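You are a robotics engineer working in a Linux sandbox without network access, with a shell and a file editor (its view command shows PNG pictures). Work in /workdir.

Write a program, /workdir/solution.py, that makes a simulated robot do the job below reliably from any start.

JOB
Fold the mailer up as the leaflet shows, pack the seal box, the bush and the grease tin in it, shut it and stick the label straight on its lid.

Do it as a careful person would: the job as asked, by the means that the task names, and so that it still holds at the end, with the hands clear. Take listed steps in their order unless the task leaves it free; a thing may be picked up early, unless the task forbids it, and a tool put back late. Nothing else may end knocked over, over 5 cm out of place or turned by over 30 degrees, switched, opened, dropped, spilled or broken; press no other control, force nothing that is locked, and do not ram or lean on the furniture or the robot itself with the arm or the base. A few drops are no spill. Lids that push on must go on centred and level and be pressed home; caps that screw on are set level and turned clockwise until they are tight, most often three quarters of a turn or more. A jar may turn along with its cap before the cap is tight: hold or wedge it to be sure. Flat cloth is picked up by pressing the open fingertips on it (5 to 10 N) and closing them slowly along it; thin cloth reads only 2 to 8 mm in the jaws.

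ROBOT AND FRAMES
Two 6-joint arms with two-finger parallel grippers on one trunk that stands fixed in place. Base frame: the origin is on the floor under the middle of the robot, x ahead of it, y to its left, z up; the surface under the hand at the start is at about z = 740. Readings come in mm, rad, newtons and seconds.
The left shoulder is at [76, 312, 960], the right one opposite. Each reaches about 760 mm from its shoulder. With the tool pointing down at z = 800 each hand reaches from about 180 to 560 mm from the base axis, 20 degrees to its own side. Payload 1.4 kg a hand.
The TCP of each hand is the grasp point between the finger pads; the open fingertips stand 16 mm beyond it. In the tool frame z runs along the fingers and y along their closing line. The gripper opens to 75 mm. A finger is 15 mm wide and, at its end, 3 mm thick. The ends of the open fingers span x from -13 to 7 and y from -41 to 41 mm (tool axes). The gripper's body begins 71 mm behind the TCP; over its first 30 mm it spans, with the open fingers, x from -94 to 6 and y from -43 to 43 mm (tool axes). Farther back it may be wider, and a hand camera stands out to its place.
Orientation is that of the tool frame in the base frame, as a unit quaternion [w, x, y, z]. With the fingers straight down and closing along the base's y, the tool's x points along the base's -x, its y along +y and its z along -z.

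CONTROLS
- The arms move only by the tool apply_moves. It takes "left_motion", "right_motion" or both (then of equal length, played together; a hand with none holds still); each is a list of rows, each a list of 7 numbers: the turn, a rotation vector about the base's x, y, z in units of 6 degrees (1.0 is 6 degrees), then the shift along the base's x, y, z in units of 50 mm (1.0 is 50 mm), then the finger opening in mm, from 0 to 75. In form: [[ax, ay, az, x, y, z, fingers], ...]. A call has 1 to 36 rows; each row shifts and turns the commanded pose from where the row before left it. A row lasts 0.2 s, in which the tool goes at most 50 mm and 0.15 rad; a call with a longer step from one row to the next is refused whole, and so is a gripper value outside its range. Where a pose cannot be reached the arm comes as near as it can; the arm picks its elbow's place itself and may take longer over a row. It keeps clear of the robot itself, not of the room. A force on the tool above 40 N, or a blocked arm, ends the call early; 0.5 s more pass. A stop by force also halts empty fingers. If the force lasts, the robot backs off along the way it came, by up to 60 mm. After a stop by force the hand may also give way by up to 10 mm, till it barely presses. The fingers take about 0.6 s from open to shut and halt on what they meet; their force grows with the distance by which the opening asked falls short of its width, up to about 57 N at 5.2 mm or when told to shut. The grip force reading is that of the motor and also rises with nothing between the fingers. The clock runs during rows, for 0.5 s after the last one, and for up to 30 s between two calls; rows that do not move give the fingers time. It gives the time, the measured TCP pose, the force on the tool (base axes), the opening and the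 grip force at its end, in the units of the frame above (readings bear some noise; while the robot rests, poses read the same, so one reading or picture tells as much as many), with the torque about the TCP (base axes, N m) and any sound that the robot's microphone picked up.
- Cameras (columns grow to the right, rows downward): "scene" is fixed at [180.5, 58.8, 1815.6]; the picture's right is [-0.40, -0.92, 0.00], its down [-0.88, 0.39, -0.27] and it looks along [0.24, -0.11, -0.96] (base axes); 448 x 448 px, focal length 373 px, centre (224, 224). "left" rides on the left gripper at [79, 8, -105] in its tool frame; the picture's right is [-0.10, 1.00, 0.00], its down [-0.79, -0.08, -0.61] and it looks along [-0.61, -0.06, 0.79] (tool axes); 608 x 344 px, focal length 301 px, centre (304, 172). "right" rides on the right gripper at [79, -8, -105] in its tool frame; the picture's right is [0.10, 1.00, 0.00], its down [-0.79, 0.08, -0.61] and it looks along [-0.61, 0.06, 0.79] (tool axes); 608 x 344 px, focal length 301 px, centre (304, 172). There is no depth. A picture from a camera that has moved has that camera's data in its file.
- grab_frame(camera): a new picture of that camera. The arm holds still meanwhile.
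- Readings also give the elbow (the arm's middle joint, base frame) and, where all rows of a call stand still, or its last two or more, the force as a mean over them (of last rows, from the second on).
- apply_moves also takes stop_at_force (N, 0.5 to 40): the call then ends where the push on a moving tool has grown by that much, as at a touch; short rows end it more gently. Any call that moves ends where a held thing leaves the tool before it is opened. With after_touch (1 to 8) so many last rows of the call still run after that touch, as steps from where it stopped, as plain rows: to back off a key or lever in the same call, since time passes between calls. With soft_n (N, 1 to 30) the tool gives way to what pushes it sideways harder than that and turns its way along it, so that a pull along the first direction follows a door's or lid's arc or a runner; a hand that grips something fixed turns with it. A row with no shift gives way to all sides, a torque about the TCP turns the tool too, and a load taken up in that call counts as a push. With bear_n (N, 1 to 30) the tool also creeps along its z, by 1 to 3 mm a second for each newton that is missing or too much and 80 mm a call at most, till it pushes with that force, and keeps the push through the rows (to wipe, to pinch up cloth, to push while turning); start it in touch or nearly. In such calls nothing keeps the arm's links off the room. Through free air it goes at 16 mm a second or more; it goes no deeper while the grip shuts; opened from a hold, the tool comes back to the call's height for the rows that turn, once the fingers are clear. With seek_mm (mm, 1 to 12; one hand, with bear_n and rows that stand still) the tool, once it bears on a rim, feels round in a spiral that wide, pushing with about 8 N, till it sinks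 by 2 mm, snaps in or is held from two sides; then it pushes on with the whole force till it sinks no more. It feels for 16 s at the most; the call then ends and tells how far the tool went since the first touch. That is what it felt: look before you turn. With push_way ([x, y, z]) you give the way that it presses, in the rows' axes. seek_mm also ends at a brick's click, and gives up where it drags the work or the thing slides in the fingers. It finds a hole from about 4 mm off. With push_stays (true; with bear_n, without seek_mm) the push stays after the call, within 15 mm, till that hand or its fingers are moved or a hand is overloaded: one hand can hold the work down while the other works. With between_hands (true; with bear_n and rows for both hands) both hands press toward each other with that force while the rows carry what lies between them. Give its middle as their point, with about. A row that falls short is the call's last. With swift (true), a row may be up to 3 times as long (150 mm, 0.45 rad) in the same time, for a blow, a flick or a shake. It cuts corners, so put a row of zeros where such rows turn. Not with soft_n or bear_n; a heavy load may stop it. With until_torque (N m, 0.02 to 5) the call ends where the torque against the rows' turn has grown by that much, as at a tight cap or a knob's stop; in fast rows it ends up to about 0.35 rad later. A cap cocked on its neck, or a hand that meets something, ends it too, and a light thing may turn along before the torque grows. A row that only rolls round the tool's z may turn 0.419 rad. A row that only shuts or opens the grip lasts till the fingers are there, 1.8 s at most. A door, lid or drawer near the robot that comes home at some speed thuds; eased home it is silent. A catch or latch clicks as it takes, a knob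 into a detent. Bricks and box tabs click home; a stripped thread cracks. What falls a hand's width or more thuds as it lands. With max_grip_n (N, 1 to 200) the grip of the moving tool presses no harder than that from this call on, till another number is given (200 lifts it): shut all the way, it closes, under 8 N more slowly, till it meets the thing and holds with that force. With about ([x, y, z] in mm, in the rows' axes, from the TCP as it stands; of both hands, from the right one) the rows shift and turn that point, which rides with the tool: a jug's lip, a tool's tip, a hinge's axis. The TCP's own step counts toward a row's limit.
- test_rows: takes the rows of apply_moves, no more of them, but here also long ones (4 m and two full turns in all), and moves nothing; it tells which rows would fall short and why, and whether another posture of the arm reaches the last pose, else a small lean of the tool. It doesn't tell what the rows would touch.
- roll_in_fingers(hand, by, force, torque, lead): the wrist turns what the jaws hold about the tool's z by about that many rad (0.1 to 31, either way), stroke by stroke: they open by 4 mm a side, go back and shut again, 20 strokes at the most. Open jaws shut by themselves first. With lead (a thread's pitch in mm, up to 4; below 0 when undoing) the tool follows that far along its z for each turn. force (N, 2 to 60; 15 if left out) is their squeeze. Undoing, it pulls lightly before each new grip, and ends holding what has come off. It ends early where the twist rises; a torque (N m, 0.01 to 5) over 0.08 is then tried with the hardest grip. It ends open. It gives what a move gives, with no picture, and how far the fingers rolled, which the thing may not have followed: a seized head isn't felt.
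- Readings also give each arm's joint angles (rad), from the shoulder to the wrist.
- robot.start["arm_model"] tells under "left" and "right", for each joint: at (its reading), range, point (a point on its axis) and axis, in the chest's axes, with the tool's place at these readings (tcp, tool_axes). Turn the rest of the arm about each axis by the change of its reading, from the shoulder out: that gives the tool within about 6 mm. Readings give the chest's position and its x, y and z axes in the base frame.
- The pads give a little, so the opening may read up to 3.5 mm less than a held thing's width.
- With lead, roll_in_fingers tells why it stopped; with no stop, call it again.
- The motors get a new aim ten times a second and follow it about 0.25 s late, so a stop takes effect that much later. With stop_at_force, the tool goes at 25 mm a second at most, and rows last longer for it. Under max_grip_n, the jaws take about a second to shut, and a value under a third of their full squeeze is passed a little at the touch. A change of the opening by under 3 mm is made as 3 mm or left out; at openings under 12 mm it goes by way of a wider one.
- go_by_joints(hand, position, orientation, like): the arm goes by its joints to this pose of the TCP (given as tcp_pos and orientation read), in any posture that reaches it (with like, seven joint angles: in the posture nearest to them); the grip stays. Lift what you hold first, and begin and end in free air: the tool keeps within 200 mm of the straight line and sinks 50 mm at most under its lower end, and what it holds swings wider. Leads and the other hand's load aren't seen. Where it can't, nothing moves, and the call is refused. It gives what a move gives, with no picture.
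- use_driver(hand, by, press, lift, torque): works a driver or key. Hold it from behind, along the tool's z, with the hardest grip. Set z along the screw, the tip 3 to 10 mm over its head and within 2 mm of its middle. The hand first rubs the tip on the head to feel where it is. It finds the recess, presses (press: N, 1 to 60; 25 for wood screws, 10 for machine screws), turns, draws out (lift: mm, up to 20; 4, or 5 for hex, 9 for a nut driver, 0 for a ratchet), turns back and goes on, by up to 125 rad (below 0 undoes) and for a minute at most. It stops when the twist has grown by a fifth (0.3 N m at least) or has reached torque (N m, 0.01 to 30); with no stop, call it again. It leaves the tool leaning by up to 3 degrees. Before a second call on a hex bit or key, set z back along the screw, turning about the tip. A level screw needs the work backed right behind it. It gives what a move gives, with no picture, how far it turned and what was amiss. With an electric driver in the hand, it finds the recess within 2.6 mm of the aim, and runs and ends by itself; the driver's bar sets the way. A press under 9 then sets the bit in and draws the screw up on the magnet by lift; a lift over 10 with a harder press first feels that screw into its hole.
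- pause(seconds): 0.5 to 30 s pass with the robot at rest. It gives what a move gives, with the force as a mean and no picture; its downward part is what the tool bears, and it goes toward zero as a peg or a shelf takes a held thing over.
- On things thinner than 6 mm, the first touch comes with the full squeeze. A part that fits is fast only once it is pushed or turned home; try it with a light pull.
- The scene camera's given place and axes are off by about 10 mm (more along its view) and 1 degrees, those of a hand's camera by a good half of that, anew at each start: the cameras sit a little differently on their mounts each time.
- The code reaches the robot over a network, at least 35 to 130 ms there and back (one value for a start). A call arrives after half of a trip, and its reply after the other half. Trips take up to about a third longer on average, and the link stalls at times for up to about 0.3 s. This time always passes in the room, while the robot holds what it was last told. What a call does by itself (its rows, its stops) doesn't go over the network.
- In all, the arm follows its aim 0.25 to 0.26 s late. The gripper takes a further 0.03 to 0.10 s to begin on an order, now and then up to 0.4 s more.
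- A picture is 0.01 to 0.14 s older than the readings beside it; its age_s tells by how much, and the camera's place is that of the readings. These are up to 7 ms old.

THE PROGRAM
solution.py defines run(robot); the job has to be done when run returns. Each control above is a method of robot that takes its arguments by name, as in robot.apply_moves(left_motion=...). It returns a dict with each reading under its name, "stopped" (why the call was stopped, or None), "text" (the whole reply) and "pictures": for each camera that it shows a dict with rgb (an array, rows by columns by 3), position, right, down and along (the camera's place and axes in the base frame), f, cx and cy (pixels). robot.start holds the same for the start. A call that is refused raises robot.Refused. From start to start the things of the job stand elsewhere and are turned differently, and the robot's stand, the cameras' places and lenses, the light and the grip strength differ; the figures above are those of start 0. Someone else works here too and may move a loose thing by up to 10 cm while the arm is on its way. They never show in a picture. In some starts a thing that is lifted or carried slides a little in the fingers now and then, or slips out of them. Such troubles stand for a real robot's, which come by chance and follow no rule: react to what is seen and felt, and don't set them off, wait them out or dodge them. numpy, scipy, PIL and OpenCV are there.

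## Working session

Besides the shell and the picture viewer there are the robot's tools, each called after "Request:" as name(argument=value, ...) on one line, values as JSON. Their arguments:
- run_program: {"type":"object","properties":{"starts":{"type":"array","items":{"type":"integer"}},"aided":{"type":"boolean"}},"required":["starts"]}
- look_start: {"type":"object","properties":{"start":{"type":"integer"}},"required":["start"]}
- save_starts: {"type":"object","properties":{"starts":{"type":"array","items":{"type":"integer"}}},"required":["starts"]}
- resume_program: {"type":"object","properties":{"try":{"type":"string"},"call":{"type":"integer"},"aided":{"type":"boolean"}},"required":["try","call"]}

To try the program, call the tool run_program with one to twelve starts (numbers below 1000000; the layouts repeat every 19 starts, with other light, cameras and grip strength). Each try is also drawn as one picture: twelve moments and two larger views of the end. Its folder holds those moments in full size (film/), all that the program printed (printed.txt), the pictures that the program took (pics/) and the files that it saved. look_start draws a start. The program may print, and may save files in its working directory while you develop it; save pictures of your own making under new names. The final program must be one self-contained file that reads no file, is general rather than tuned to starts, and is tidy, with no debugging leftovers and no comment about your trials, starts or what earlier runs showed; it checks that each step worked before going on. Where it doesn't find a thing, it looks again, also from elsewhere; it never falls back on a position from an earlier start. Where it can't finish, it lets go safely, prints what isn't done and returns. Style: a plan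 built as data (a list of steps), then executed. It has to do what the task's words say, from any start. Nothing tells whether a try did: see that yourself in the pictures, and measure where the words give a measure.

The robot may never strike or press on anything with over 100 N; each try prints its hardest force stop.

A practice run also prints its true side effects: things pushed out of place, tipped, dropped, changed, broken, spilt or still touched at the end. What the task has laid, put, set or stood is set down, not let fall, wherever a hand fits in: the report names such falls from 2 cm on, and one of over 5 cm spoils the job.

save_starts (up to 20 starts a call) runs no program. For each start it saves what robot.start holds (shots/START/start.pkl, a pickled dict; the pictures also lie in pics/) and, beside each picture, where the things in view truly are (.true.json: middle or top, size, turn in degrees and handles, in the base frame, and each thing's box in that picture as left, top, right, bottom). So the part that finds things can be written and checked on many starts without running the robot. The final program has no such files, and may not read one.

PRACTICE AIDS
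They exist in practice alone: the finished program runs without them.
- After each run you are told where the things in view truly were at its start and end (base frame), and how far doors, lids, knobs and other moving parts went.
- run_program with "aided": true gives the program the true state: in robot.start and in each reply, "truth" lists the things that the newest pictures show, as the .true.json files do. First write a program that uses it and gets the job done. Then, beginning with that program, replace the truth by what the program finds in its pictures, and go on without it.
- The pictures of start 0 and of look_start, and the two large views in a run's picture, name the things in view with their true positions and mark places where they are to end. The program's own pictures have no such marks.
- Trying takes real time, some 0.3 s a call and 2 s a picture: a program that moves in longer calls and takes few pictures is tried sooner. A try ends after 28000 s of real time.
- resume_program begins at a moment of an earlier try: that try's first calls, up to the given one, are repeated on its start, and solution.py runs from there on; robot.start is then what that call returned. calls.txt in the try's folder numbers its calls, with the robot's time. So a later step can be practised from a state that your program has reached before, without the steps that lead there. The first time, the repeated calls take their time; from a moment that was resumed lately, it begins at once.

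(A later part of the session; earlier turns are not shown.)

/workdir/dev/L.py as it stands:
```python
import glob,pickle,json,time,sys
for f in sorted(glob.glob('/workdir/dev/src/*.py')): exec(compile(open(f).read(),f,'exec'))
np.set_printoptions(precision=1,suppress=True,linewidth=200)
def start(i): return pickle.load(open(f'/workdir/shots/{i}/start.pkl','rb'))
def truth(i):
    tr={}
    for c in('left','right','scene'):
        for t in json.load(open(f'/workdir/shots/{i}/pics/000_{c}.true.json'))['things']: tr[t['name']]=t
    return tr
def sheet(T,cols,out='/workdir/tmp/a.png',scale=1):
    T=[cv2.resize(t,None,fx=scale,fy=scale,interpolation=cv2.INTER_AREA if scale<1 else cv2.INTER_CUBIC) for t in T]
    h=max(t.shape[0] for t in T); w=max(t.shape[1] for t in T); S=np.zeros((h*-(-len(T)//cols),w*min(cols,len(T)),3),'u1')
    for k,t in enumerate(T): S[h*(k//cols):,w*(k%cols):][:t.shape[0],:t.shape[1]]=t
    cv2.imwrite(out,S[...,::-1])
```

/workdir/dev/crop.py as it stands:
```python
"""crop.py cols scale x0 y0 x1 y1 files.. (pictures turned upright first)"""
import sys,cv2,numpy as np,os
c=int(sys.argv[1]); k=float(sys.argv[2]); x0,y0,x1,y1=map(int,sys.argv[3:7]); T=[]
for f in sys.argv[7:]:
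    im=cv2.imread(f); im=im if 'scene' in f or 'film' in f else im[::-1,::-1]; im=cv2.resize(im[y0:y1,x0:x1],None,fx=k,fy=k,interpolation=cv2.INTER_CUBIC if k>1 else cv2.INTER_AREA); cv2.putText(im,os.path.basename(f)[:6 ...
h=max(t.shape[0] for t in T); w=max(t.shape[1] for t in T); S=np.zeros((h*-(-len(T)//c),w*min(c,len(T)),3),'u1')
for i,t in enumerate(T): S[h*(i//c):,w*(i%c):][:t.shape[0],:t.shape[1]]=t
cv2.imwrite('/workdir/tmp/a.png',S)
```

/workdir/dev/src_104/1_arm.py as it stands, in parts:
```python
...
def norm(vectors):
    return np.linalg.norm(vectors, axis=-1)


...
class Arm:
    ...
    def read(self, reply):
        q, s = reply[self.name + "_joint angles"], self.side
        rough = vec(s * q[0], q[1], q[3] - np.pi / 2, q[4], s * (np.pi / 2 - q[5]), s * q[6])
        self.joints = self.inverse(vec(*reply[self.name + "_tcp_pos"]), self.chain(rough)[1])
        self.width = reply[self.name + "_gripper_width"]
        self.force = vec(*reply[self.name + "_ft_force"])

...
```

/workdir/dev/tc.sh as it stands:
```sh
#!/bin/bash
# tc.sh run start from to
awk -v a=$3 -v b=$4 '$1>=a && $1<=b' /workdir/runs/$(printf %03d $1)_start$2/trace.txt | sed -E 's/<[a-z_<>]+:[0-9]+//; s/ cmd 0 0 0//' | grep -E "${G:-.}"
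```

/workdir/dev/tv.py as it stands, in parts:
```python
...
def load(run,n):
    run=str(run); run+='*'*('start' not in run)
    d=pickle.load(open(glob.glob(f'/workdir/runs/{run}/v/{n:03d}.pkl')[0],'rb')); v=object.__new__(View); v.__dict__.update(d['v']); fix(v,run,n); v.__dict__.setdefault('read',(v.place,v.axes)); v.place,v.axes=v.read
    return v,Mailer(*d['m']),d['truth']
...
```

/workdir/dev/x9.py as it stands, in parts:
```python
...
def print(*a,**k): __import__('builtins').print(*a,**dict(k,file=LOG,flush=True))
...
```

```bash
cd /workdir; sed -n '60,331p' dev/src/1_arm.py
```

```text
    return np.array([[c, -s, 0], [s, c, 0], [0, 0, 1]])


def rotation(vector):
    return Rotation.from_rotvec(vector, degrees=True).as_matrix()


def turn_of(matrix):
    return Rotation.from_matrix(matrix).as_rotvec(degrees=True)


def norm(vectors):
    return np.linalg.norm(vectors, axis=-1)


def unit(vectors):
    return vectors / (norm(vectors)[..., None] + 1e-9)


def wrap(angle, period=360):
    return (angle + period / 2) % period - period / 2


def attitude(head, lean=0, tilt=0):
    """Tool axes, fingers down, with the camera's side facing the heading `head`.

    `lean` moves the wrist toward that heading, `tilt` to the right of it, where the tool's +y is.
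    """
    return rz(head) @ ry(lean) @ rx(tilt) @ np.diag([1.0, -1, -1])


# ---------------------------------------------------------------- arms

# A waypoint: the point between the fingertips, the tool's axes, the opening,
# the wrench that the tool is to exert there, and the mm per row on the way to it.
Way = namedtuple("Way", "tip axes grip load pace", defaults=(np.zeros(6), 40))

TIP = vec(0, 0, 16)
FLANGE = vec(166.3, 0, -44)
TOOL_ON_FLANGE = np.array([[0, 0, 1.0], [0, 1, 0], [-1, 0, 0]])
JOINT_RANGE = np.array([[-2.58, 2.58], [-1.535, 2.059], [-1.30, 1.483],
                        [-1.535, 1.535], [-1.535, 1.535], [-2.059, 2.059]])
JOINT_STIFFNESS = vec(80, 60, 60, 12, 12, 10)
JOINT_LAG = np.radians([0.1, 0.3, 0.17, 0.3, 0.3, 0.2])
LINK_WEIGHTS = vec(1.5, 1, 0.45, 0.4, 0.7) * 9.81e-3
# Errors of an arm: joint offsets, sag per N m, and the camera's shift and turn on its mount.
ERROR_MEAN = np.r_[np.zeros(6), 0, 0.05, 0.17, 0.8, 0.5, 0, np.zeros(6)]
ERROR_SPREAD = np.r_[1.5, 1.5, 2, 3, 2, 2, 0.01, 0.08, 0.12, 0.3, 0.3, 0.01, 6, 5, 6, 0.6, 0.6, 0.6]
# Cross-sections of a finger from its end to its root: z, least x, thickness.
FINGER = [(16, -7, 3), (-12, -31, 9), (-57, -93, 21)]


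def block(xs, ys, zs):
    return np.array(list(product(xs, ys, zs)), float)


TRUNK = block((0, 155), (-400, 400), (797, 848))
# The boxes round the trunk's shelf and the arms' columns that the robot keeps its hands out of.
TRUNK_ZONES = vec([(0, -440, 787), (164, 440, 858)], [(0, 235, 850), (128, 365, 1020)], [(0, -365, 850), (128, -235, 1020)])
LINK_RADIUS, LINK_OFF_TRUNK = 36, 52


def hand_parts(grip):
    """Corners of the hand's convex parts in tool axes, from the point between the fingertips."""
    sections = [block((x, 7), (grip / 2, grip / 2 + thick), (z,)) for z, x, thick in FINGER]
    finger = [np.r_[a, b] for a, b in zip(sections, sections[1:])]
    parts = finger + [part * (1, -1, 1) for part in finger]
    half = max(43, grip / 2 + 22)
    parts += [block((-94, 7), (-half, half), (-57, -100)), block((-77, -11), (-33, 33), (-100, -200)),
              block((70, 104), (-21, 21), (-102, -136))]
    return [part - TIP for part in parts]


def filled(corners, steps):
    """Points on the lines between any two corners."""
    first, second = corners[np.array(np.triu_indices(len(corners), 1))]
    return np.concatenate([corners] + [first + (second - first) * k / steps for k in range(1, steps)])


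@lru_cache
def hand_cloud(grip):
    return np.unique(np.concatenate([filled(part, 4) for part in hand_parts(grip)]), axis=0)


def hand_points(way):
    return hand_cloud(round(way.grip)) @ way.axes.T + way.tip


@lru_cache
def hand_planes(grip):
    return [np.unique(ConvexHull(part).equations.round(4), axis=0) for part in hand_parts(grip)]


def hand_gap(way, points):
    """How far the hand stays from these points, up to 50 mm."""
    local = (points - way.tip) @ way.axes
    local = local[norm(local - (0, 0, -100)) < 200]
    return min((local @ planes[:, :3].T + planes[:, 3]).max(1).min(initial=50) for planes in hand_planes(round(way.grip)))


def trunk_gap(points):
    return np.maximum(TRUNK_ZONES[:, 0] - points[:, None], points[:, None] - TRUNK_ZONES[:, 1]).max(-1).min()


def joint_margin(joints):
    """How far the joints are from their limits; a stretched elbow counts as nearer, as it gains little reach."""
    margins = np.minimum(joints - JOINT_RANGE[:, 0], JOINT_RANGE[:, 1] - joints)
    return np.minimum(margins.min(-1), 0.7 * (joints[..., 2] - JOINT_RANGE[2, 0]) ** 2)


class Arm:
    """One arm: its kinematics, its calibrated errors and what it was last told."""

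    def __init__(self, side, start):
        self.side, self.name = side, NAME[side]
        self.shoulder = vec(60, -300 * side, 960)
        self.errors, self.most_force = ERROR_MEAN.copy(), 30
        self.read(start)
        self.restart()
        picture = start["pictures"][self.name]
        tcp, axes = self.sent
        self.camera_place = axes.T @ (picture["position"] - tcp)
        self.camera_axes = rotation(turn_of(axes.T @ np.c_[picture["right"], picture["down"], picture["along"]]))

    def chain(self, joints):
        """The TCP, the tool's axes, and a point and the direction of each joint's axis."""
        offsets = [(0, 0, 0), (20, 0, 0), (0, 0, 264), (245, 0, 60), (74, 0, 0), (0, 0, 0)]
        point, axes, points, directions = self.shoulder, np.eye(3), [], []
        for offset, axis, angle in zip(offsets, (2, 1, 1, 1, 2, 0), np.degrees(joints)):
            point = point + axes @ offset
            points.append(point)
            directions.append(axes[:, axis])
            axes = axes @ (rx, ry, rz)[axis](angle)
        return point + axes @ FLANGE, axes @ TOOL_ON_FLANGE, np.array(points), np.array(directions)

    def inverse(self, tcp, axes):
        """The joints for a pose of the TCP, or for an array of poses."""
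        flange = axes @ TOOL_ON_FLANGE.T
        x, y, z = np.moveaxis(tcp - flange @ FLANGE - self.shoulder, -1, 0)
        swing, flange = np.arctan2(y, x), np.moveaxis(flange, (-2, -1), (0, 1))
        ahead = np.cos(swing) * flange[0] + np.sin(swing) * flange[1]
        aside = np.cos(swing) * flange[1] - np.sin(swing) * flange[0]
        pitch = np.arctan2(-flange[2, 0], ahead[0])
        out, up = np.hypot(x, y) - 20 - 74 * np.cos(pitch), z + 74 * np.sin(pitch)
        forearm = np.hypot(245, 60)
        bend = np.arccos(np.clip((out ** 2 + up ** 2 - 264 ** 2 - forearm ** 2) / (2 * 264 * forearm), -1, 1))
        shoulder = np.arctan2(out, up) - np.arctan2(forearm * np.sin(bend), 264 + forearm * np.cos(bend))
        elbow = bend - np.arctan2(245, 60)
        return np.stack([swing, shoulder, elbow, pitch - shoulder - elbow,
                         np.arcsin(np.clip(aside[0], -1, 1)), np.arctan2(-aside[2], aside[1])], -1)

    def gravity(self, joints):
        _, axes, points, directions = self.chain(joints)
        centres = np.r_[(points[1:4] + points[2:5]) / 2, points[4] + np.outer((20, 75), axes[:, 2])]
        arms = np.array([LINK_WEIGHTS[j - 1:] @ (centres[j - 1:] - points[j]) for j in range(1, 6)])
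        return np.r_[0, arms[:, 0] * directions[1:, 1] - arms[:, 1] * directions[1:, 0]]

    def deflection(self, torques, errors):
        return np.radians(errors[:6] + errors[6:12] * torques)

    def joints_for(self, tip, axes):
        """The joint readings at which the fingertips truly have this pose."""
        true = joints = self.inverse(tip - axes @ TIP, axes)
        for _ in range(2):
            joints = true - self.deflection(self.gravity(joints), self.errors)
        return joints

    def pose(self, joints=None):
        """Where the fingertips truly are at these joint readings (default: the present ones)."""
        joints = self.joints if joints is None else joints
        tcp, axes = self.chain(joints + self.deflection(self.gravity(joints), self.errors))[:2]
        return tcp + axes @ TIP, axes

    def links(self, joints):
        """The middles of balls that fill the forearm and the wrist with its motor."""
        _, _, points, directions = self.chain(joints)
        return np.r_[np.linspace(points[2], points[3], 7)[2:], np.linspace(points[3], points[4], 3)[1:],
                     points[4] + np.outer((30, 60), directions[4])]

    def room(self, way):
        """How freely this pose is reached: the lesser of the gap to the trunk and 100 times the joints' margin."""
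        joints = self.joints_for(way.tip, way.axes)
        return min(100 * joint_margin(joints), 100 * joint_margin(joints + self.wind_up(joints, way.load)),
                   trunk_gap(hand_points(way)) + 6, trunk_gap(hand_points(self.told(way))),
                   trunk_gap(self.links(joints)) - LINK_OFF_TRUNK)

    def link_gap(self, way, points):
        """How far the forearm and the wrist stay from these points, up to 50 mm."""
        return (norm(self.links(self.joints_for(way.tip, way.axes))[:, None] - points) - LINK_RADIUS).min(initial=50)

    def told(self, way):
        """The pose that the robot is told for this waypoint, and which it keeps clear of its trunk as if wide open."""
        joints = self.joints_for(way.tip, way.axes)
        tcp, axes = self.chain(joints + self.wind_up(joints, way.load))[:2]
        return Way(tcp + axes @ TIP, axes, 75)

    def camera(self, joints, torques, errors):
        tcp, axes = self.chain(joints + self.deflection(torques, errors))[:2]
        place, camera_axes = self.mount(errors)
        return tcp + axes @ place, axes @ camera_axes

    def mount(self, errors):
        return self.camera_place + errors[12:15], self.camera_axes @ rotation(errors[15:18])

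    def read(self, reply):
        q, s = reply[self.name + "_joint angles"], self.side
        rough = vec(s * q[0], q[1], q[3] - np.pi / 2, q[4], s * (np.pi / 2 - q[5]), s * q[6])
        self.joints = self.inverse(vec(*reply[self.name + "_tcp_pos"]), self.chain(rough)[1])
        self.width = reply[self.name + "_gripper_width"]
        self.force = vec(*reply[self.name + "_ft_force"])

    def restart(self):
        """Takes the measured pose as the commanded one, as the robot does after a stop."""
        self.aim, self.lag, self.load = self.joints, np.zeros(6), np.zeros(6)
        self.sent = self.chain(self.joints)[:2]
        self.goal = Way(*self.pose(), self.goal.grip if hasattr(self, "goal") else min(self.width, 75))

    def trim(self):
        """In free air: makes the next row correct most of what the arm fell short by."""
        miss = self.aim - self.joints
        share = 1.0 if np.abs(miss).max() > 0.02 else 0.6
        self.sent = self.chain(self.aim + self.lag - share * miss)[:2]

    def sample(self, ways, by_joints=False):
        """The path through these waypoints as (joints, opening, wrench), one for each row."""
        samples, last, joints = [], self.goal, self.aim
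        for way in ways:
            turn = turn_of(way.axes @ last.axes.T)
            end = self.joints_for(way.tip, way.axes)
            if by_joints:
                between = [self.chain(joints + (end - joints) * k)[:2] for k in np.linspace(0, 1, 9)]
                length = 8 * max(norm(b[0] - a[0]) for a, b in zip(between, between[1:]))
                angle = 8 * max(norm(turn_of(b[1] @ a[1].T)) for a, b in zip(between, between[1:]))
            else:
                length, angle = norm(way.tip - last.tip), norm(turn)
            count = int(np.ceil(max(1, length / way.pace, angle / min(6.5, way.pace / 3),
                                    norm((way.load - last.load)[:3]) / 3)))
            for k in np.arange(1, count + 1) / count:
                step = joints + (end - joints) * k if by_joints else self.joints_for(
                    last.tip + (way.tip - last.tip) * k, rotation(turn * k) @ last.axes)
                samples.append((step, last.grip + (way.grip - last.grip) * k,
                                last.load + (way.load - last.load) * k))
            last, joints = way, end
        return samples

    def levers(self, joints):
        """The joints' torques for each unit of a wrench at the fingertips."""
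        tcp, axes, points, directions = self.chain(joints)
        return np.c_[np.cross(directions, (tcp + axes @ TIP - points) / 1000), directions]

    def wind_up(self, joints, load):
        """How far the soft joints must be told to go on for the tool to exert this wrench."""
        return self.levers(joints) @ load / JOINT_STIFFNESS

    def shortfall(self):
        return self.goal.tip - self.pose()[0]

    def lacking_force(self):
        """The further force that would bring the fingertips to their goal."""
        levers = self.levers(self.joints)[:, :3]
        return np.linalg.solve(1000 * levers.T / JOINT_STIFFNESS @ levers + np.eye(3), self.shortfall())

    def row(self, joints, grip, load):
        self.lag = np.clip(self.lag + 2 * (joints - self.aim), -JOINT_LAG, JOINT_LAG)
        self.aim, self.load = joints, load * min(1, self.most_force / (norm(load[:3]) + 1e-9))
        tcp, axes = self.chain(joints + self.lag + self.wind_up(joints, self.load))[:2]
        turn, shift = turn_of(axes @ self.sent[1].T), tcp - self.sent[0]
        share = min(1, 8.5 / (norm(turn) + 1e-9), 49.5 / (norm(shift) + 1e-9))
        self.sent = self.sent[0] + shift * share, rotation(turn * share) @ self.sent[1]
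        return [float(x) for x in (*(turn * share / 6), *(shift * share / 50), np.clip(grip, 0, 75))]
```

```bash
cd /workdir; grep -E "^ *(55[4-7]|59[1-3]|27[4-6])\b" runs/104_start51/calls.txt | cut -c1-600; grep -E "^ *(55[5-6]|59[1-2]|27[4-5]) " runs/104_start51/trace.txt | cut -c1-400; grep -n "556\|592\| 275" runs/104_start51/log.txt | cut -c1-400; sed -n '70,120p' dev/harness.py
```

```text
274 505.3 s grab_frame
275 506.7 s apply_moves
276 508.1 s pause
554 959.5 s apply_moves
555 963.2 s apply_moves
556 964.1 s apply_moves
557 965.4 s pause
591 1020.0 s apply_moves
592 1020.9 s apply_moves
593 1022.2 s pause
275 crease_front_wall:17<attempt:5 r at 26 24 8 err -1 -1 1 cmd 0 0 -19 F 1 0 0 w 36 g 0
275 crease_front_wall:17<attempt:5 L at -42 -103 12 err 4 -11 -2 cmd 0 3 3 F 0 0 0 w 30 g 0
555 raise_side:18<attempt:5 r at 45 -56 32 err 5 0 -3 cmd 0 0 -14 F -2 1 -19 w 3 g 17
555 raise_side:18<attempt:5 L at -179 -4 118 err 0 -1 -1 cmd 0 0 0 F -1 1 1 w 0 g 44
556 free_front_wall:2<raise_side:19 R at 50 -65 11 err -28 -6 -83 cmd 0 0 0 F 1 -3 1 w 19 g 0
591 latch_side:19<roll_side:19 r at 42 -55 32 err 2 0 -4 cmd 0 0 -14 F -1 2 -18 w 3 g 18
591 latch_side:19<roll_side:19 L at -83 -9 12 err -2 -3 -2 cmd 0 0 0 F 0 1 0 w 21 g 0
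592 free_front_wall:2<roll_side:20 R at 52 -67 9 err -26 -8 -84 cmd 0 0 0 F -1 0 -1 w 18 g 0
45:  !! 275 ['stopped in row 5 (left hand): the force on the tool passed its limit at 40 N (the readings are from after the stop); the commanded pose is now the measured one']
86:  !! 556 ['stopped in row 2 (right hand): the force on the tool passed its limit at 56 N (the readings are from after the stop); the commanded pose is now the measured one']
93:  !! 592 ['stopped in row 2 (right hand): the force on the tool passed its limit at 81 N (the readings are from after the stop); the commanded pose is now the measured one']
_move=_plain=Cell.move
TRACE=[0]; SNAP=[0]
def traced(cell,paths,*a,**k):
    if DRY and os.environ.get('FAST'): return _plain(cell,paths,*a,**k)
    if DRY: return _move(cell,paths,*a,**k)
    if TRACE[0] and len(paths)==1 and len(list(paths.values())[0])>8:
        (s,w),=paths.items(); return stepwise(cell,s,w,TRACE[0])
    _move(cell,paths,*a,**k)
    if TRACE[0]:
        for s in paths:
            if cell.arms[s].goal.load.any():
                show(cell,s)
                if SNAP[0]: cell.view(s)
Cell.move=traced

_aim=Cell.aim
def loud_aim(cell,side,*a):
    if DRY: return cell.side(side)
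    f=_aim(cell,side,*a); say('   aim',NAME[side][0],cell.mailer.axes.T@(f.origin-cell.mailer.origin),turn_of(f.turn@cell.side(side).turn.T)[2].round(1)); return f
Cell.aim=loud_aim

def both_look(cell,ranges=None,span=(30,30,10)):
    if DRY: return truth_look(cell,ranges)
    f=_look(cell,ranges,span); cell.scene_view(); compare(cell); return f

def guard(f):
    def run(robot):
        try: f(robot)
        except Exception:
            if DRY: raise
            import traceback; say(*traceback.format_exc().split('\n')[-4:])
    return run
Cell.look=both_look

def rng(a,b,d): return (d,d) if DRY else (a,b)
def peek(c,s,tag=''): c.view(s); show(c,s,tag)
def tl(c,tag,**dry):
    names={short(k):k for k in PANELS}
    f=truth_look(c,{names[k]:(v,v) for k,v in dry.items()}); save(c,tag); return {short(k):v for k,v in f.items()}
def where(c,s,tag=''):
    c.view(s); m=c.robot.fresh.get('mailer')
    if m: p=vec(*m['centre'][:2],m['yaw'])+getattr(c,'off',0)-c.mailer.place; say('  ',c.robot.n,tag,'shift',(c.mailer.axes.T@np.r_[p[:2],0])[:2],round(p[2]),'z',m['centre'][2],'tilt',m['tilt'],now(c,*[k for k in PANELS if 'wall' in k]))
WHERE=[0]
def traced2(cell,paths,*a,**k):
    traced(cell,paths,*a,**k)
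    if WHERE[0] and not DRY: where(cell,WHERE[0],''.join(NAME[s][0] for s in paths))
Cell.move=traced2

_send=Cell.send
def noted_send(c,motions,options):
    try: return _send(c,motions,options)
```

```bash
cd /workdir; for f in runs/0[7-9]*/log.txt runs/10*/log.txt; do grep -o "!! [0-9]* .*row [0-9]* ([a-z]* hand): the force on the tool passed its limit at [0-9]* N" $f | while read a n rest; do N=$(echo $rest | sed 's/.*at \([0-9]*\) N/\1/'); if [ $N -ge 45 ]; then echo "$(dirname $f|cut -c6-) $n $N $(grep -m1 "^$n " $(dirname $f)/trace.txt | cut -d' ' -f2)"; fi; done; done | tail -50
```

```text
074_start1 188 48 crease_front_wall:18<attempt:4
084_start14 85 85 slide_by_pressing:31<slide:2
084_start14 99 81 slide_by_pressing:31<slide:2
084_start14 113 73 slide_by_pressing:31<slide:2
084_start14 127 83 slide_by_pressing:31<slide:2
084_start14 141 83 slide_by_pressing:31<slide:2
084_start14 155 76 slide_by_pressing:31<slide:2
084_start5 457 47 latch_side:11<roll_side:19
084_start5 696 71 latch_side:11<roll_side:19
104_start51 556 56 free_front_wall:2<raise_side:19
104_start51 592 81 free_front_wall:2<roll_side:20
```

```bash
cd /workdir; dev/lg.py 104 37:470:560 | cut -c1-220; dev/tc.sh 104 37 515 552 | cut -c1-130
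```

```text
#### 37 
471 at [419 131 -85] err [1 1 0] sh 0.91 fw=/89 llw=-2/-1 low=/50 lwt=7/8 liw=1/-1
=471 t=854 raise left outer wall ok
472 go (-1,) [51]
!! 493 [stopped in row 5 (left hand): held thing left tool
!! 498 [heard: click, click]
508 at [414 120 -84] err [0 2 -1] sh 0.9 fw=/89 bw=/89 lfe=/90 lbe=90/90 llw=-2/0 low=90/90 lwt=82/82 liw=97/98
=508 t=919 roll left inner wall in ok
509 go (seal box,) [76]
516 detour l 2 pack 0.8
aim l [0 -1 0] 0.3
528 at [413 117 -83] err [0 1 -1] sh 0.89
=528 t=956 pack seal box ok
529 go (grease tin,) [68]
aim l [0 0 0] 0.0
raised in [look:1102, judged_look:2591]
pack grease tin: mailer is not to be made out
raised in [look:1102, judged_look:2591]
pack grease tin: mailer is not to be made out
raised in [look:1102, judged_look:2591]
pack grease tin: mailer is not to be made out
raised in [attempt:2407]
Stopped: it is not to be seen how try to pack grease tin went
515 lift:6 L at -229 172 7 err 0 -1 0 F 0 0 0 w 45 g 11
516 lift:9 L at -229 172 40 err 0 -1 -2 F 1 -1 1 w 45 g 11
517 travel:2 L at 38 -24 134 err 1 1 -1 F 0 0 0 w 45 g 11
519 set_down:4 L at 37 5 88 err 0 2 -1 F -3 -2 0 w 45 g 11
520 set_down:5 L at 37 2 11 err -1 -1 2 F 1 0 -2 w 45 g 10
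521 set_down:8 L at 37 2 103 err 0 -1 1 F 0 -1 1 w 54 g 0
522 travel:2 R at 148 -85 217 err -2 0 2 F 1 -3 -1 w 75 g 0
522 travel:2 L at -149 -85 216 err 1 0 1 F 0 1 -1 w 75 g 0
525 travel:2 R at 166 2 179 err 1 2 -1 F -1 3 0 w 75 g 0
525 travel:2 L at -165 0 182 err 0 0 2 F 0 2 1 w 75 g 0
529 travel:2 R at 150 -86 214 err 0 -1 -1 F 0 -1 -1 w 75 g 0
529 travel:2 L at -152 -85 213 err -2 0 -2 F 0 1 2 w 75 g 0
530 travel:2 R at 478 -177 192 err 0 0 2 F 0 -2 0 w 0 g 40
531 travel:2 L at -342 168 91 err 2 -1 3 F -1 6 0 w 69 g 0
533 lift:4 L at -350 186 33 err -2 -1 -5 F 0 0 -2 w 69 g 0
534 lift:5 L at -349 186 8 err -1 -1 0 F 0 0 0 w 69 g 0
535 lift:6 L at -349 185 6 err 0 -2 -2 F -1 2 0 w 47 g 10
536 lift:9 L at -349 184 39 err 0 -3 -4 F -1 0 1 w 47 g 10
537 travel:2 L at -40 -24 140 err -2 1 4 F 0 -2 -1 w 47 g 10
539 set_down:4 L at -30 48 118 err 8 30 30 F 3 0 -6 w 47 g 10
540 set_down:5 L at -38 5 4 err 0 -13 -5 F 3 7 -19 w 47 g 10
541 set_down:8 L at -48 -11 73 err -10 -29 -30 F 0 1 1 w 56 g 0
542 travel:2 R at 150 -85 215 err 0 0 0 F -2 2 2 w 75 g 0
542 travel:2 L at -160 -113 186 err -10 -28 -29 F 0 0 0 w 73 g 0
545 travel:2 R at 162 -1 180 err -3 -1 0 F -1 4 1 w 75 g 0
545 travel:2 L at -163 1 177 err 2 1 -3 F 0 -2 -1 w 73 g 0
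549 back_off:14 R at 161 -2 180 err -1 -1 0 F 1 0 0 w 75 g 0
550 back_off:14 R at 186 -4 264 err 2 0 -1 F -1 2 1 w 75 g 0
551 back_off:14 L at -163 1 175 err 0 1 -2 F 0 1 0 w 73 g 0
552 back_off:14 L at -184 -5 262 err 0 -2 0 F 0 1 1 w 73 g 0
```

```bash
cd /workdir; cat dev/src/6_pack.py; grep -n " 53[5-9]\| 54[0-2]" runs/104_start37/log.txt | cut -c1-300; grep -E "^ *(53[6-9]|54[0-2])\b" runs/104_start37/calls.txt; ls runs/104_start37/film; python3 dev/crop.py 2 1 0 0 608 344 runs/104_start37/v/{538_left,543_right,544_left,546_right}.png
```

```text
# ---------------------------------------------------------------- the parts

def column(points, top):
    return np.concatenate([np.c_[points, np.full(len(points), TABLE + z)] for z in np.linspace(4, top, 2 + int(top) // 25)])


def part_rim(name, place):
    """Points round a part's footprint."""
    if name != "seal box":
        return ring(place, PARTS[name].size[1] / 2)
    return place[:2] + (ring(vec(0, 0), 50).clip((-35, -23), (35, 23)) @ rz(place[2])[:2, :2].T)


def obstacles(cell, without=None):
    """Points on the mailer and the loose parts."""
    loose = [column(part_rim(name, place), 18) for name, place in cell.parts.items() if name != without]
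    card = cell.mailer.surface(10)
    return np.concatenate(loose + [card[card[:, 2] > TABLE + 6]])


def grasp_at(name, place, heading, lean, tilt=0):
    opening = PARTS[name].width + 22
    height = 3.5 + 7 * abs(sind(lean)) + 0.4 * opening * abs(sind(tilt))
    return Way(vec(*place[:2], TABLE + height), attitude(heading, lean, tilt), opening, pace=12)


def choose_grasp(cell, name, leans, tilts=(0,)):
    """The hand and the heading, lean and tilt with which it takes a part most freely; None if there is no room."""
    place, points, options = cell.parts[name], obstacles(cell, name), []
    headings = place[2] % 180 + vec(0, 180) if name == "seal box" else np.arange(45, 316, 15)
    side = LEFT if place[1] > -60 else RIGHT
    for pose in product(headings, leans, tilts):
        grasp = grasp_at(name, place, *pose)
        room = min(cell.arms[side].room(grasp), cell.arms[side].room(raised(grasp, 45)), 3 * hand_gap(grasp, points),
                   2 * cell.table.gap(hand_points(grasp)))
        options.append((min(room, 30) - 0.02 * abs(pose[0] - 195) - 0.05 * abs(pose[1] - 20) - abs(pose[2]), room, pose))
    _, room, pose = max(options)
    return (side, pose) if room > 6 else None


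def sight_part(cell, name, side):
    """Where this hand's camera sees a part lying on the table; None if it does not."""
    return spot_part(name, [cell.view(side)], lambda middle: cell.table.gap(vec((*middle, TABLE))) > 10)


def look_at_part(cell, name, side, pose):
    """Looks at a part from as steeply above as the arm allows. Tells whether it still lies where it did."""
    place, (heading, lean, tilt) = cell.parts[name], pose
    hovers = [withdrawn(grasp_at(name, place, heading, angle, slant), 85)
              for slant in (tilt, 2 * tilt) for angle in np.linspace(min(lean, 0), lean, 4)]
    cell.travel({side: max(hovers, key=lambda way: min(cell.arms[side].room(way), 10))}, still=1)
    seen = sight_part(cell, name, side)
    cell.parts[name] = find_part(cell, name) if seen is None else seen
    return seen is not None and norm(seen[:2] - place[:2]) < 25 and (name != "seal box" or abs(wrap(seen[2] - place[2], 180)) < 12)


def find_part(cell, name):
    """Looks for a part all over the table."""
    for side in LEFT, RIGHT:
        for way in lookouts(side)[::-1]:
            if hand_gap(way, obstacles(cell)) > 45:
                cell.travel({side: way}, still=1)
                place = sight_part(cell, name, side)
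                if place is not None:
                    return place
    raise Trouble(f"the {name} is not to be seen")


def lift(cell, name, side, pose):
    """Grips a part and lifts it a little. Tells whether it has come along."""
    place, (heading, lean, tilt) = cell.parts[name], pose
    grasp = grasp_at(name, place, heading + wrap(place[2] - heading, 180) * (name == "seal box"), lean, tilt)
    cell.move({side: [raised(grasp, 30, 20)]}, free=True)
    cell.move({side: [raised(grasp, 28), grasp]}, still=1)
    cell.move({side: [grasp._replace(grip=0)]}, still=8, grip_force=PARTS[name].force)
    cell.held_part = side, name, grasp
    if cell.grips(side, name):
        cell.move({side: [raised(grasp._replace(grip=0), 35, 12)]}, free=True)
    if not cell.grips(side, name):
        cell.move({side: [grasp._replace(grip=0)] + [grasp] * 4 + [withdrawn(grasp, 45)]}, grip_force=200)
    return bool(cell.held_part)


def pick(cell, name, leans, tilts=(0,)):
    """Takes a part off the table. Returns the hand with its heading, lean and tilt, or None if there is no room."""
    for _ in range(8):
        choice = choose_grasp(cell, name, leans, tilts)
        if choice is None:
            return None
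        cell.park(-choice[0])
        if look_at_part(cell, name, *choice) and lift(cell, name, *choice):
            del cell.parts[name]
            return choice
    raise Trouble(f"the {name} is not to be got hold of")


def set_down(cell, side, way, height):
    """Lowers what a hand holds from this height till it stands, lets go and rises again."""
    arm = cell.arms[side]
    held = way._replace(grip=0)
    cell.move({side: [raised(held, height, 20)]}, free=True)
    cell.move({side: [raised(held, height - 2), raised(held, 12, 10), raised(held, -2, 4)]}, still=1)
    cell.held_part = None
    loose = raised(way, -1, 10)._replace(grip=arm.width + 9)
    cell.move({side: [loose] * 4 + [raised(loose, 25, 10), raised(loose, height + 15, 20)]}, grip_force=200)


def put_in(cell, name, side=LEFT):
    """Sets the held part down in its place in the mailer."""
    part = PARTS[name]
    height = grasp_at(name, (0, 0), 0, part.lean).tip[2] - TABLE + CARD

    def target(frame, v=part.place[1]):
        return frame.way((part.place[0] * frame.sign, v, height), attitude(-90, part.lean), 0)

    cell.travel({side: raised(target(cell.side(side), -25), 125)}, still=1)
    if cell.grips(side, name):
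        set_down(cell, side, target(cell.aim(side)), 78)


def distance_to(spots, points):
    return norm(spots[:, None, :2] - points[:, :2]).min(1, initial=500)


def move_aside(cell, name):
    """Moves a part to where it is out of the way and easy to take for packing."""
    choice = pick(cell, name, range(-55, 51, 15), (0, -7, 7, -11, 11))
    if choice is None:
        raise Trouble(f"there is no room to take the {name}")
    side, (_, lean, tilt) = choice
    arm, spots = cell.arms[side], block(np.arange(260, 561, 20), -side * np.arange(160, 581, 20), (TABLE,))
    rooms = np.min([distance_to(spots, cell.keep_clear) - 55, distance_to(spots, obstacles(cell)) - 60,
                    cell.table.gap(spots[:, None]) - 55, cell.table.behind_edge(spots) - 60], 0)
    merits, options = rooms.clip(max=30) - 0.03 * norm(spots[:, :2] - (430, -330 * side)), []
    for k, heading in product(np.argsort(-merits)[:120], 180 - side * vec(0, 25)):
        room = min(arm.room(raised(grasp_at(name, spots[k], heading, *pose), height))
                   for pose in ((lean, tilt), (PARTS[name].lean, 0)) for height in (0, 60))
        options.append((merits[k] + 3 * min(room, 20), *spots[k, :2], heading))
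    place = vec(*max(options)[1:])
    way = grasp_at(name, place, place[2], lean, tilt)._replace(grip=0)
    cell.travel({side: raised(way, 40, 25)}, still=1)
    if cell.grips(side, name):
        set_down(cell, side, way, 30)
    else:
        place = find_part(cell, name)
    cell.parts[name] = place


def pack(cell, name):
    for _ in range(3):
        choice = pick(cell, name, (PARTS[name].lean,))
        if choice:
            return put_in(cell, name, choice[0])
        move_aside(cell, name)


def packed(cell, name):
    """Whether the part is seen in the mailer. If it has got lost on its way there, it is looked for."""
    if sum(area_inside(name, cell.mailer, view) for view in cell.views) > 0.45 * PARTS[name].width ** 2:
        cell.parts.pop(name, None)
    elif name not in cell.parts:
        place = find_part(cell, name)
        if (np.abs((place - cell.mailer.place)[:2] @ cell.mailer.axes[:2, :2]) > (85, 54)).any():
            cell.parts[name] = place
    return name not in cell.parts
536 975.3 s apply_moves
537 978.5 s apply_moves
538 978.6 s grab_frame
539 980.0 s apply_moves
540 983.2 s apply_moves
541 986.0 s apply_moves
542 988.9 s apply_moves
00_0s.png
01_54s.png
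02_111s.png
03_181s.png
04_265s.png
05_385s.png
06_492s.png
07_594s.png
08_700s.png
09_849s.png
10_959s.png
11_1054s.png
```

View /workdir/tmp/a.png

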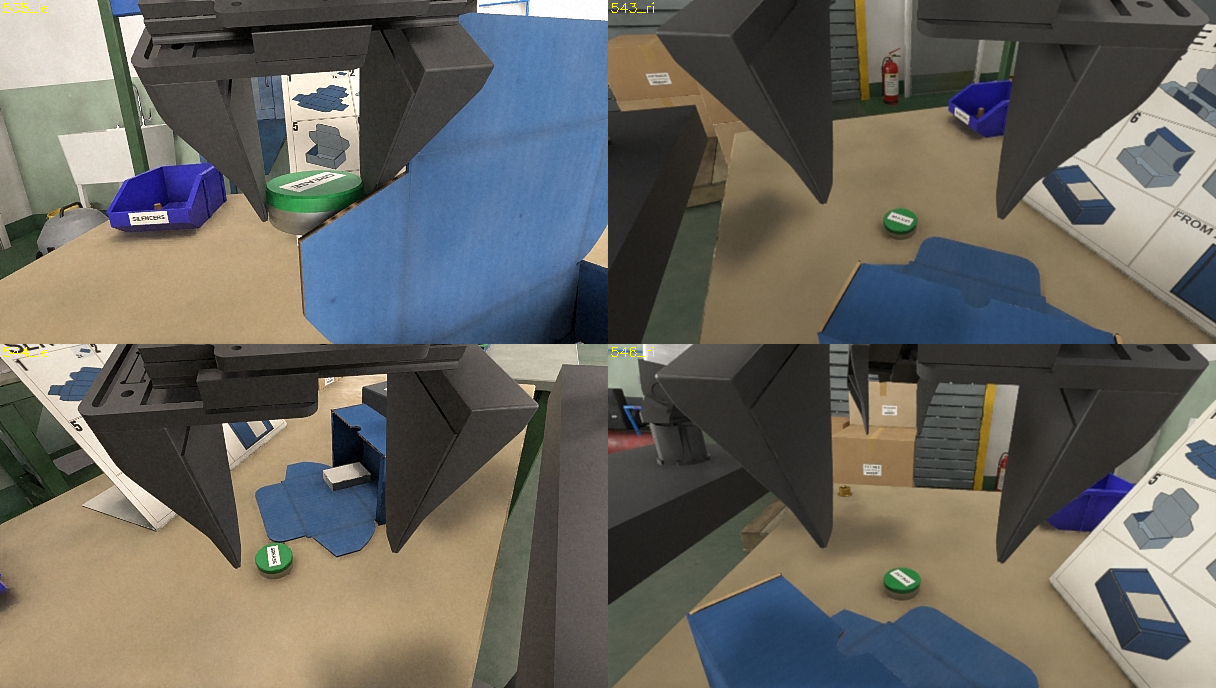

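```bash
cd /workdir; cat > tmp/l3.py <<'E'
import sys,os; A=sys.argv[1:]; sys.argv=['x']
exec(open('/workdir/dev/tv.py').read())
run=A[0]
for f in sorted(glob.glob(f'/workdir/runs/{run}/v/*.pkl')):
    n=int(os.path.basename(f)[:-4])
    if int(A[1])<=n<=int(A[2]):
        T=pickle.load(open(f,'rb'))['truth']; print(n,{k:(T[k]['centre'],T[k].get('yaw'),T[k].get('now')) for k in ('mailer','mailer lid','grease tin','seal box','bush') if k in T})
E
python3 tmp/l3.py 104_start37 526 545
cat > tmp/l4.py <<'E'
"""jumps of the mailer between views that are not slides"""
import sys,os,glob,pickle,numpy as np,re
for d in sorted(glob.glob('/workdir/runs/104_*')+glob.glob('/workdir/runs/094_*')+glob.glob('/workdir/runs/084_*')+glob.glob('/workdir/runs/079_*')):
    if not os.path.exists(d+'/trace.txt'): continue
    tr={}
    for l in open(d+'/trace.txt'): tr.setdefault(int(l.split()[0]),l.split()[1])
    last={}
    for n in sorted(int(os.path.basename(f)[:-4]) for f in glob.glob(d+'/v/*.pkl')):
        T=pickle.load(open(f'{d}/v/{n:03d}.pkl','rb'))['truth']
        for k in ('mailer','grease tin','seal box','bush','label'):
            if k in T:
                p=np.array(T[k]['centre'])
                if k in last:
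                    m,q=last[k]; acts={tr[i].split('<')[0].split(':')[0] if not tr[i].startswith('travel') else 't.'+tr[i].split('<')[1].split(':')[0] for i in range(m,n) if i in tr}
                    if np.linalg.norm((p-q)[:2])>28 and not any(re.search('slide|set_down|lift$|put_in|label',a) for a in acts if k!='mailer' or 'slide' in a) and (k=='mailer' or p[2]<751 or k=='label'): print(os.path.basename(d),k,m,n,(p-q).round(),sorted(acts)[:7])
                last[k]=n,p
E
python3 tmp/l4.py | cut -c1-200 | head -60
```

```text
526 {'mailer': ([413.0, 117.0, 741.0], -83.0, None), 'grease tin': ([562.0, 481.0, 749.0], 146.0, None), 'seal box': ([420.0, 83.0, 751.0], 6.0, None), 'bush': ([262.0, 499.0, 749.0], -162.0, None)}
527 {'mailer': ([413.0, 117.0, 741.0], -83.0, None), 'grease tin': ([562.0, 481.0, 749.0], 146.0, None), 'seal box': ([420.0, 83.0, 751.0], 6.0, None), 'bush': ([262.0, 499.0, 749.0], -162.0, None)}
528 {'mailer': ([413.0, 117.0, 741.0], -83.0, None), 'grease tin': ([562.0, 481.0, 749.0], 146.0, None), 'seal box': ([420.0, 83.0, 751.0], 6.0, None), 'bush': ([262.0, 499.0, 749.0], -162.0, None)}
532 {'mailer': ([413.0, 117.0, 741.0], -83.0, None), 'mailer lid': ([468.0, 123.0, 853.0], None, -1.2), 'grease tin': ([562.0, 481.0, 749.0], 146.0, None), 'seal box': ([420.0, 83.0, 751.0], 6.0, None), 'bush': ([262.0, 499.0, 749.0], -162.0, None)}
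538 {'mailer': ([365.0, 23.0, 741.0], -62.0, None), 'mailer lid': ([409.0, 46.0, 853.0], None, 3.3), 'grease tin': ([389.0, 155.0, 883.0], 138.0, None), 'seal box': ([385.0, -7.0, 751.0], 26.0, None), 'bush': ([262.0, 499.0, 749.0], -162.0, None)}
543 {'mailer': ([364.0, -79.0, 795.0], -40.0, None), 'mailer lid': ([436.0, 6.0, 742.0], None, 0.2), 'grease tin': ([418.0, 159.0, 749.0], 133.0, None), 'seal box': ([426.0, -58.0, 752.0], -130.0, None), 'bush': ([262.0, 499.0, 749.0], -162.0, None)}
544 {'mailer': ([364.0, -79.0, 795.0], -40.0, None), 'mailer lid': ([436.0, 6.0, 742.0], None, 0.2), 'grease tin': ([418.0, 159.0, 749.0], 133.0, None), 'seal box': ([426.0, -58.0, 752.0], -130.0, None), 'bush': ([262.0, 499.0, 749.0], -162.0, None)}
079_start6 mailer 492 495 [ 2. 28.  1.] ['home', 'probe']
084_start15 mailer 809 816 [11. 31.  0.] ['anchor', 't.anchor', 't.home', 't.shut_lid']
084_start15 mailer 844 851 [12. 32.  0.] ['anchor', 't.anchor', 't.home', 't.shut_lid']
084_start15 mailer 879 886 [12. 32.  0.] ['anchor', 't.anchor', 't.home', 't.shut_lid']
084_start18 mailer 453 485 [-10. -27.   0.] ['free_front_wall', 'hold_front_wall', 'latch_side', 'let_go', 'roll_side', 'sweep', 't.home']
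084_start18 mailer 666 689 [-46.   6.   0.] ['follow', 'let_go', 'shut_lid', 't.home']
084_start18 mailer 715 738 [-34. -15.   0.] ['follow', 'let_go', 'shut_lid', 't.home']
084_start2 mailer 474 498 [-21. -30.   0.] ['clear_wing', 'dwell', 'free_front_wall', 'raise_side', 'sweep', 't.home', 'take_front_wall']
084_start2 mailer 798 805 [19. 25.  0.] ['anchor', 't.anchor', 't.home', 't.shut_lid']
084_start2 mailer 833 841 [19. 21.  0.] ['anchor', 't.anchor', 't.home', 't.shut_lid']
084_start2 mailer 869 876 [11. 29.  0.] ['anchor', 't.anchor', 't.home', 't.shut_lid']
084_start3 mailer 448 489 [-50. -12.  45.] ['clear_wing', 'latch_side', 'let_go', 'roll_side', 'sweep', 't.home']
084_start5 mailer 149 157 [16. 24. -1.] ['back_off', 'bend_up', 't.home']
084_start5 mailer 548 577 [ 5. 31.  1.] ['clear_wing', 'latch_side', 'let_go', 'roll_side', 't.home']
084_start7 mailer 459 502 [-139.  -24.   53.] ['back_off', 'clear_wing', 'latch_side', 'let_go', 'roll_side', 'sweep', 't.home']
094_start27 mailer 696 707 [14. 32. -9.] ['lift', 'set_down', 't.look_at_part', 't.move_aside', 't.park']
094_start27 mailer 810 821 [ 40. 346.  10.] ['lift', 'set_down', 't.look_at_part', 't.move_aside', 't.park']
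104_start37 mailer 532 538 [-48. -94.   0.] ['lift', 't.put_in']
104_start37 mailer 538 543 [  -1. -102.   54.] ['set_down', 't.home']
104_start46 mailer 553 578 [-19. -22.   0.] ['clear_wing', 'dwell', 'free_front_wall', 'raise_side', 'sweep', 't.home', 'take_front_wall']
104_start51 mailer 794 808 [-41.  -5.   1.] ['follow', 'lead_lid', 't.lead_lid']
104_start51 mailer 809 823 [-30. -13.   1.] ['follow', 'press_anew']
```

```bash
cd /workdir; cat tmp/p1.py dev/L.py; cat > tmp/l5.py <<'E'
import sys; sys.argv=['x']
exec(open('/workdir/tmp/p1.py').read().split("if __name__")[0])
E
cat dev/mk.sh dev/dryall.sh
```

```text
import sys; sys.argv=['x']
exec(open('/workdir/solution.py').read())
from builtins import print
np.set_printoptions(suppress=True,precision=2,linewidth=200)
def st(r,n):
    c=object.__new__(Cell); c.__dict__.update(thaw(pickle.load(open(f'/workdir/runs/{r}/st/{n}.pkl','rb')))); return c
def tg(p): return np.maximum(TRUNK_ZONES[:, 0] - p[:,None], p[:,None] - TRUNK_ZONES[:, 1]).clip(0)
def rep(tag,arm,w):
    q=arm.joints_for(w.tip,w.axes); q=q+arm.wind_up(q,w.load); _,_,P,D=arm.chain(q); L=arm.links(q)
    print(tag,'q',q,'room',round(arm.room(w)),'\n  elbow',P[2].round(),'w1',P[3].round(),'w2',P[4].round(),'D4',D[4],'\n  link gaps',norm(tg(L)).min(1).round(), norm(tg(L)).argmin(1))
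if __name__=='__main__':
  c=st('084_start4',640); g=label_grasp(c); print(g, c.label)
  m,g=flattest(c,label_goal(c.mailer),LID_HEIGHT,*g[:2]); print(m,g)
  a=c.arms[RIGHT]; w=label_way(label_goal(c.mailer),g,65); rep('lay',a,w); w2=withdrawn(raised(w,8),22); rep('clear',a,w2); rep('up',a,raised(w2,45))
  f=c.side(RIGHT); rep('at657',a,w._replace(tip=f.origin+f.turn@vec(22,-42,76)))
  c=st('084_start6',851); g=label_grasp(c); print(g,c.label); a=c.arms[RIGHT]; p=label_way(c.label,g,FEEDER_HEIGHT,26)
  for k in (24,11,0): rep(f'pinch-{k}',a,withdrawn(p,k))
import glob,pickle,json,time,sys
for f in sorted(glob.glob('/workdir/dev/src/*.py')): exec(compile(open(f).read(),f,'exec'))
np.set_printoptions(precision=1,suppress=True,linewidth=200)
def start(i): return pickle.load(open(f'/workdir/shots/{i}/start.pkl','rb'))
def truth(i):
    tr={}
    for c in('left','right','scene'):
        for t in json.load(open(f'/workdir/shots/{i}/pics/000_{c}.true.json'))['things']: tr[t['name']]=t
    return tr
def sheet(T,cols,out='/workdir/tmp/a.png',scale=1):
    T=[cv2.resize(t,None,fx=scale,fy=scale,interpolation=cv2.INTER_AREA if scale<1 else cv2.INTER_CUBIC) for t in T]
    h=max(t.shape[0] for t in T); w=max(t.shape[1] for t in T); S=np.zeros((h*-(-len(T)//cols),w*min(cols,len(T)),3),'u1')
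    for k,t in enumerate(T): S[h*(k//cols):,w*(k%cols):][:t.shape[0],:t.shape[1]]=t
    cv2.imwrite(out,S[...,::-1])
#!/bin/bash
cd /workdir; cat dev/src/*.py ${1:+dev/harness.py} "$@" > solution.py; python3 -m py_compile solution.py
#!/bin/bash
cd /workdir; echo "$@" | tr ' ' '\n' | xargs -P2 -I{} sh -c 'python3 dev/fake.py {} > tmp/dry/{}.txt 2>&1'
for i in "$@"; do echo "$i slides $(grep -c ' slide \[' tmp/dry/$i.txt) aside $(grep -c ' aside ' tmp/dry/$i.txt) $(grep '==' tmp/dry/$i.txt | tail -1) rooms $(grep ' go [(]' tmp/dry/$i.txt | python3 -c "
import sys,re
print(*[max(eval(l[l.rindex('['):])) for l in sys.stdin])")"; grep -v -e '==' -e ' go (' -e ' slide \[' -e ' aside ' -e '^--' -e 'dry ok' tmp/dry/$i.txt | cut -c1-${W:-200} | head -${N:-6}; done
```

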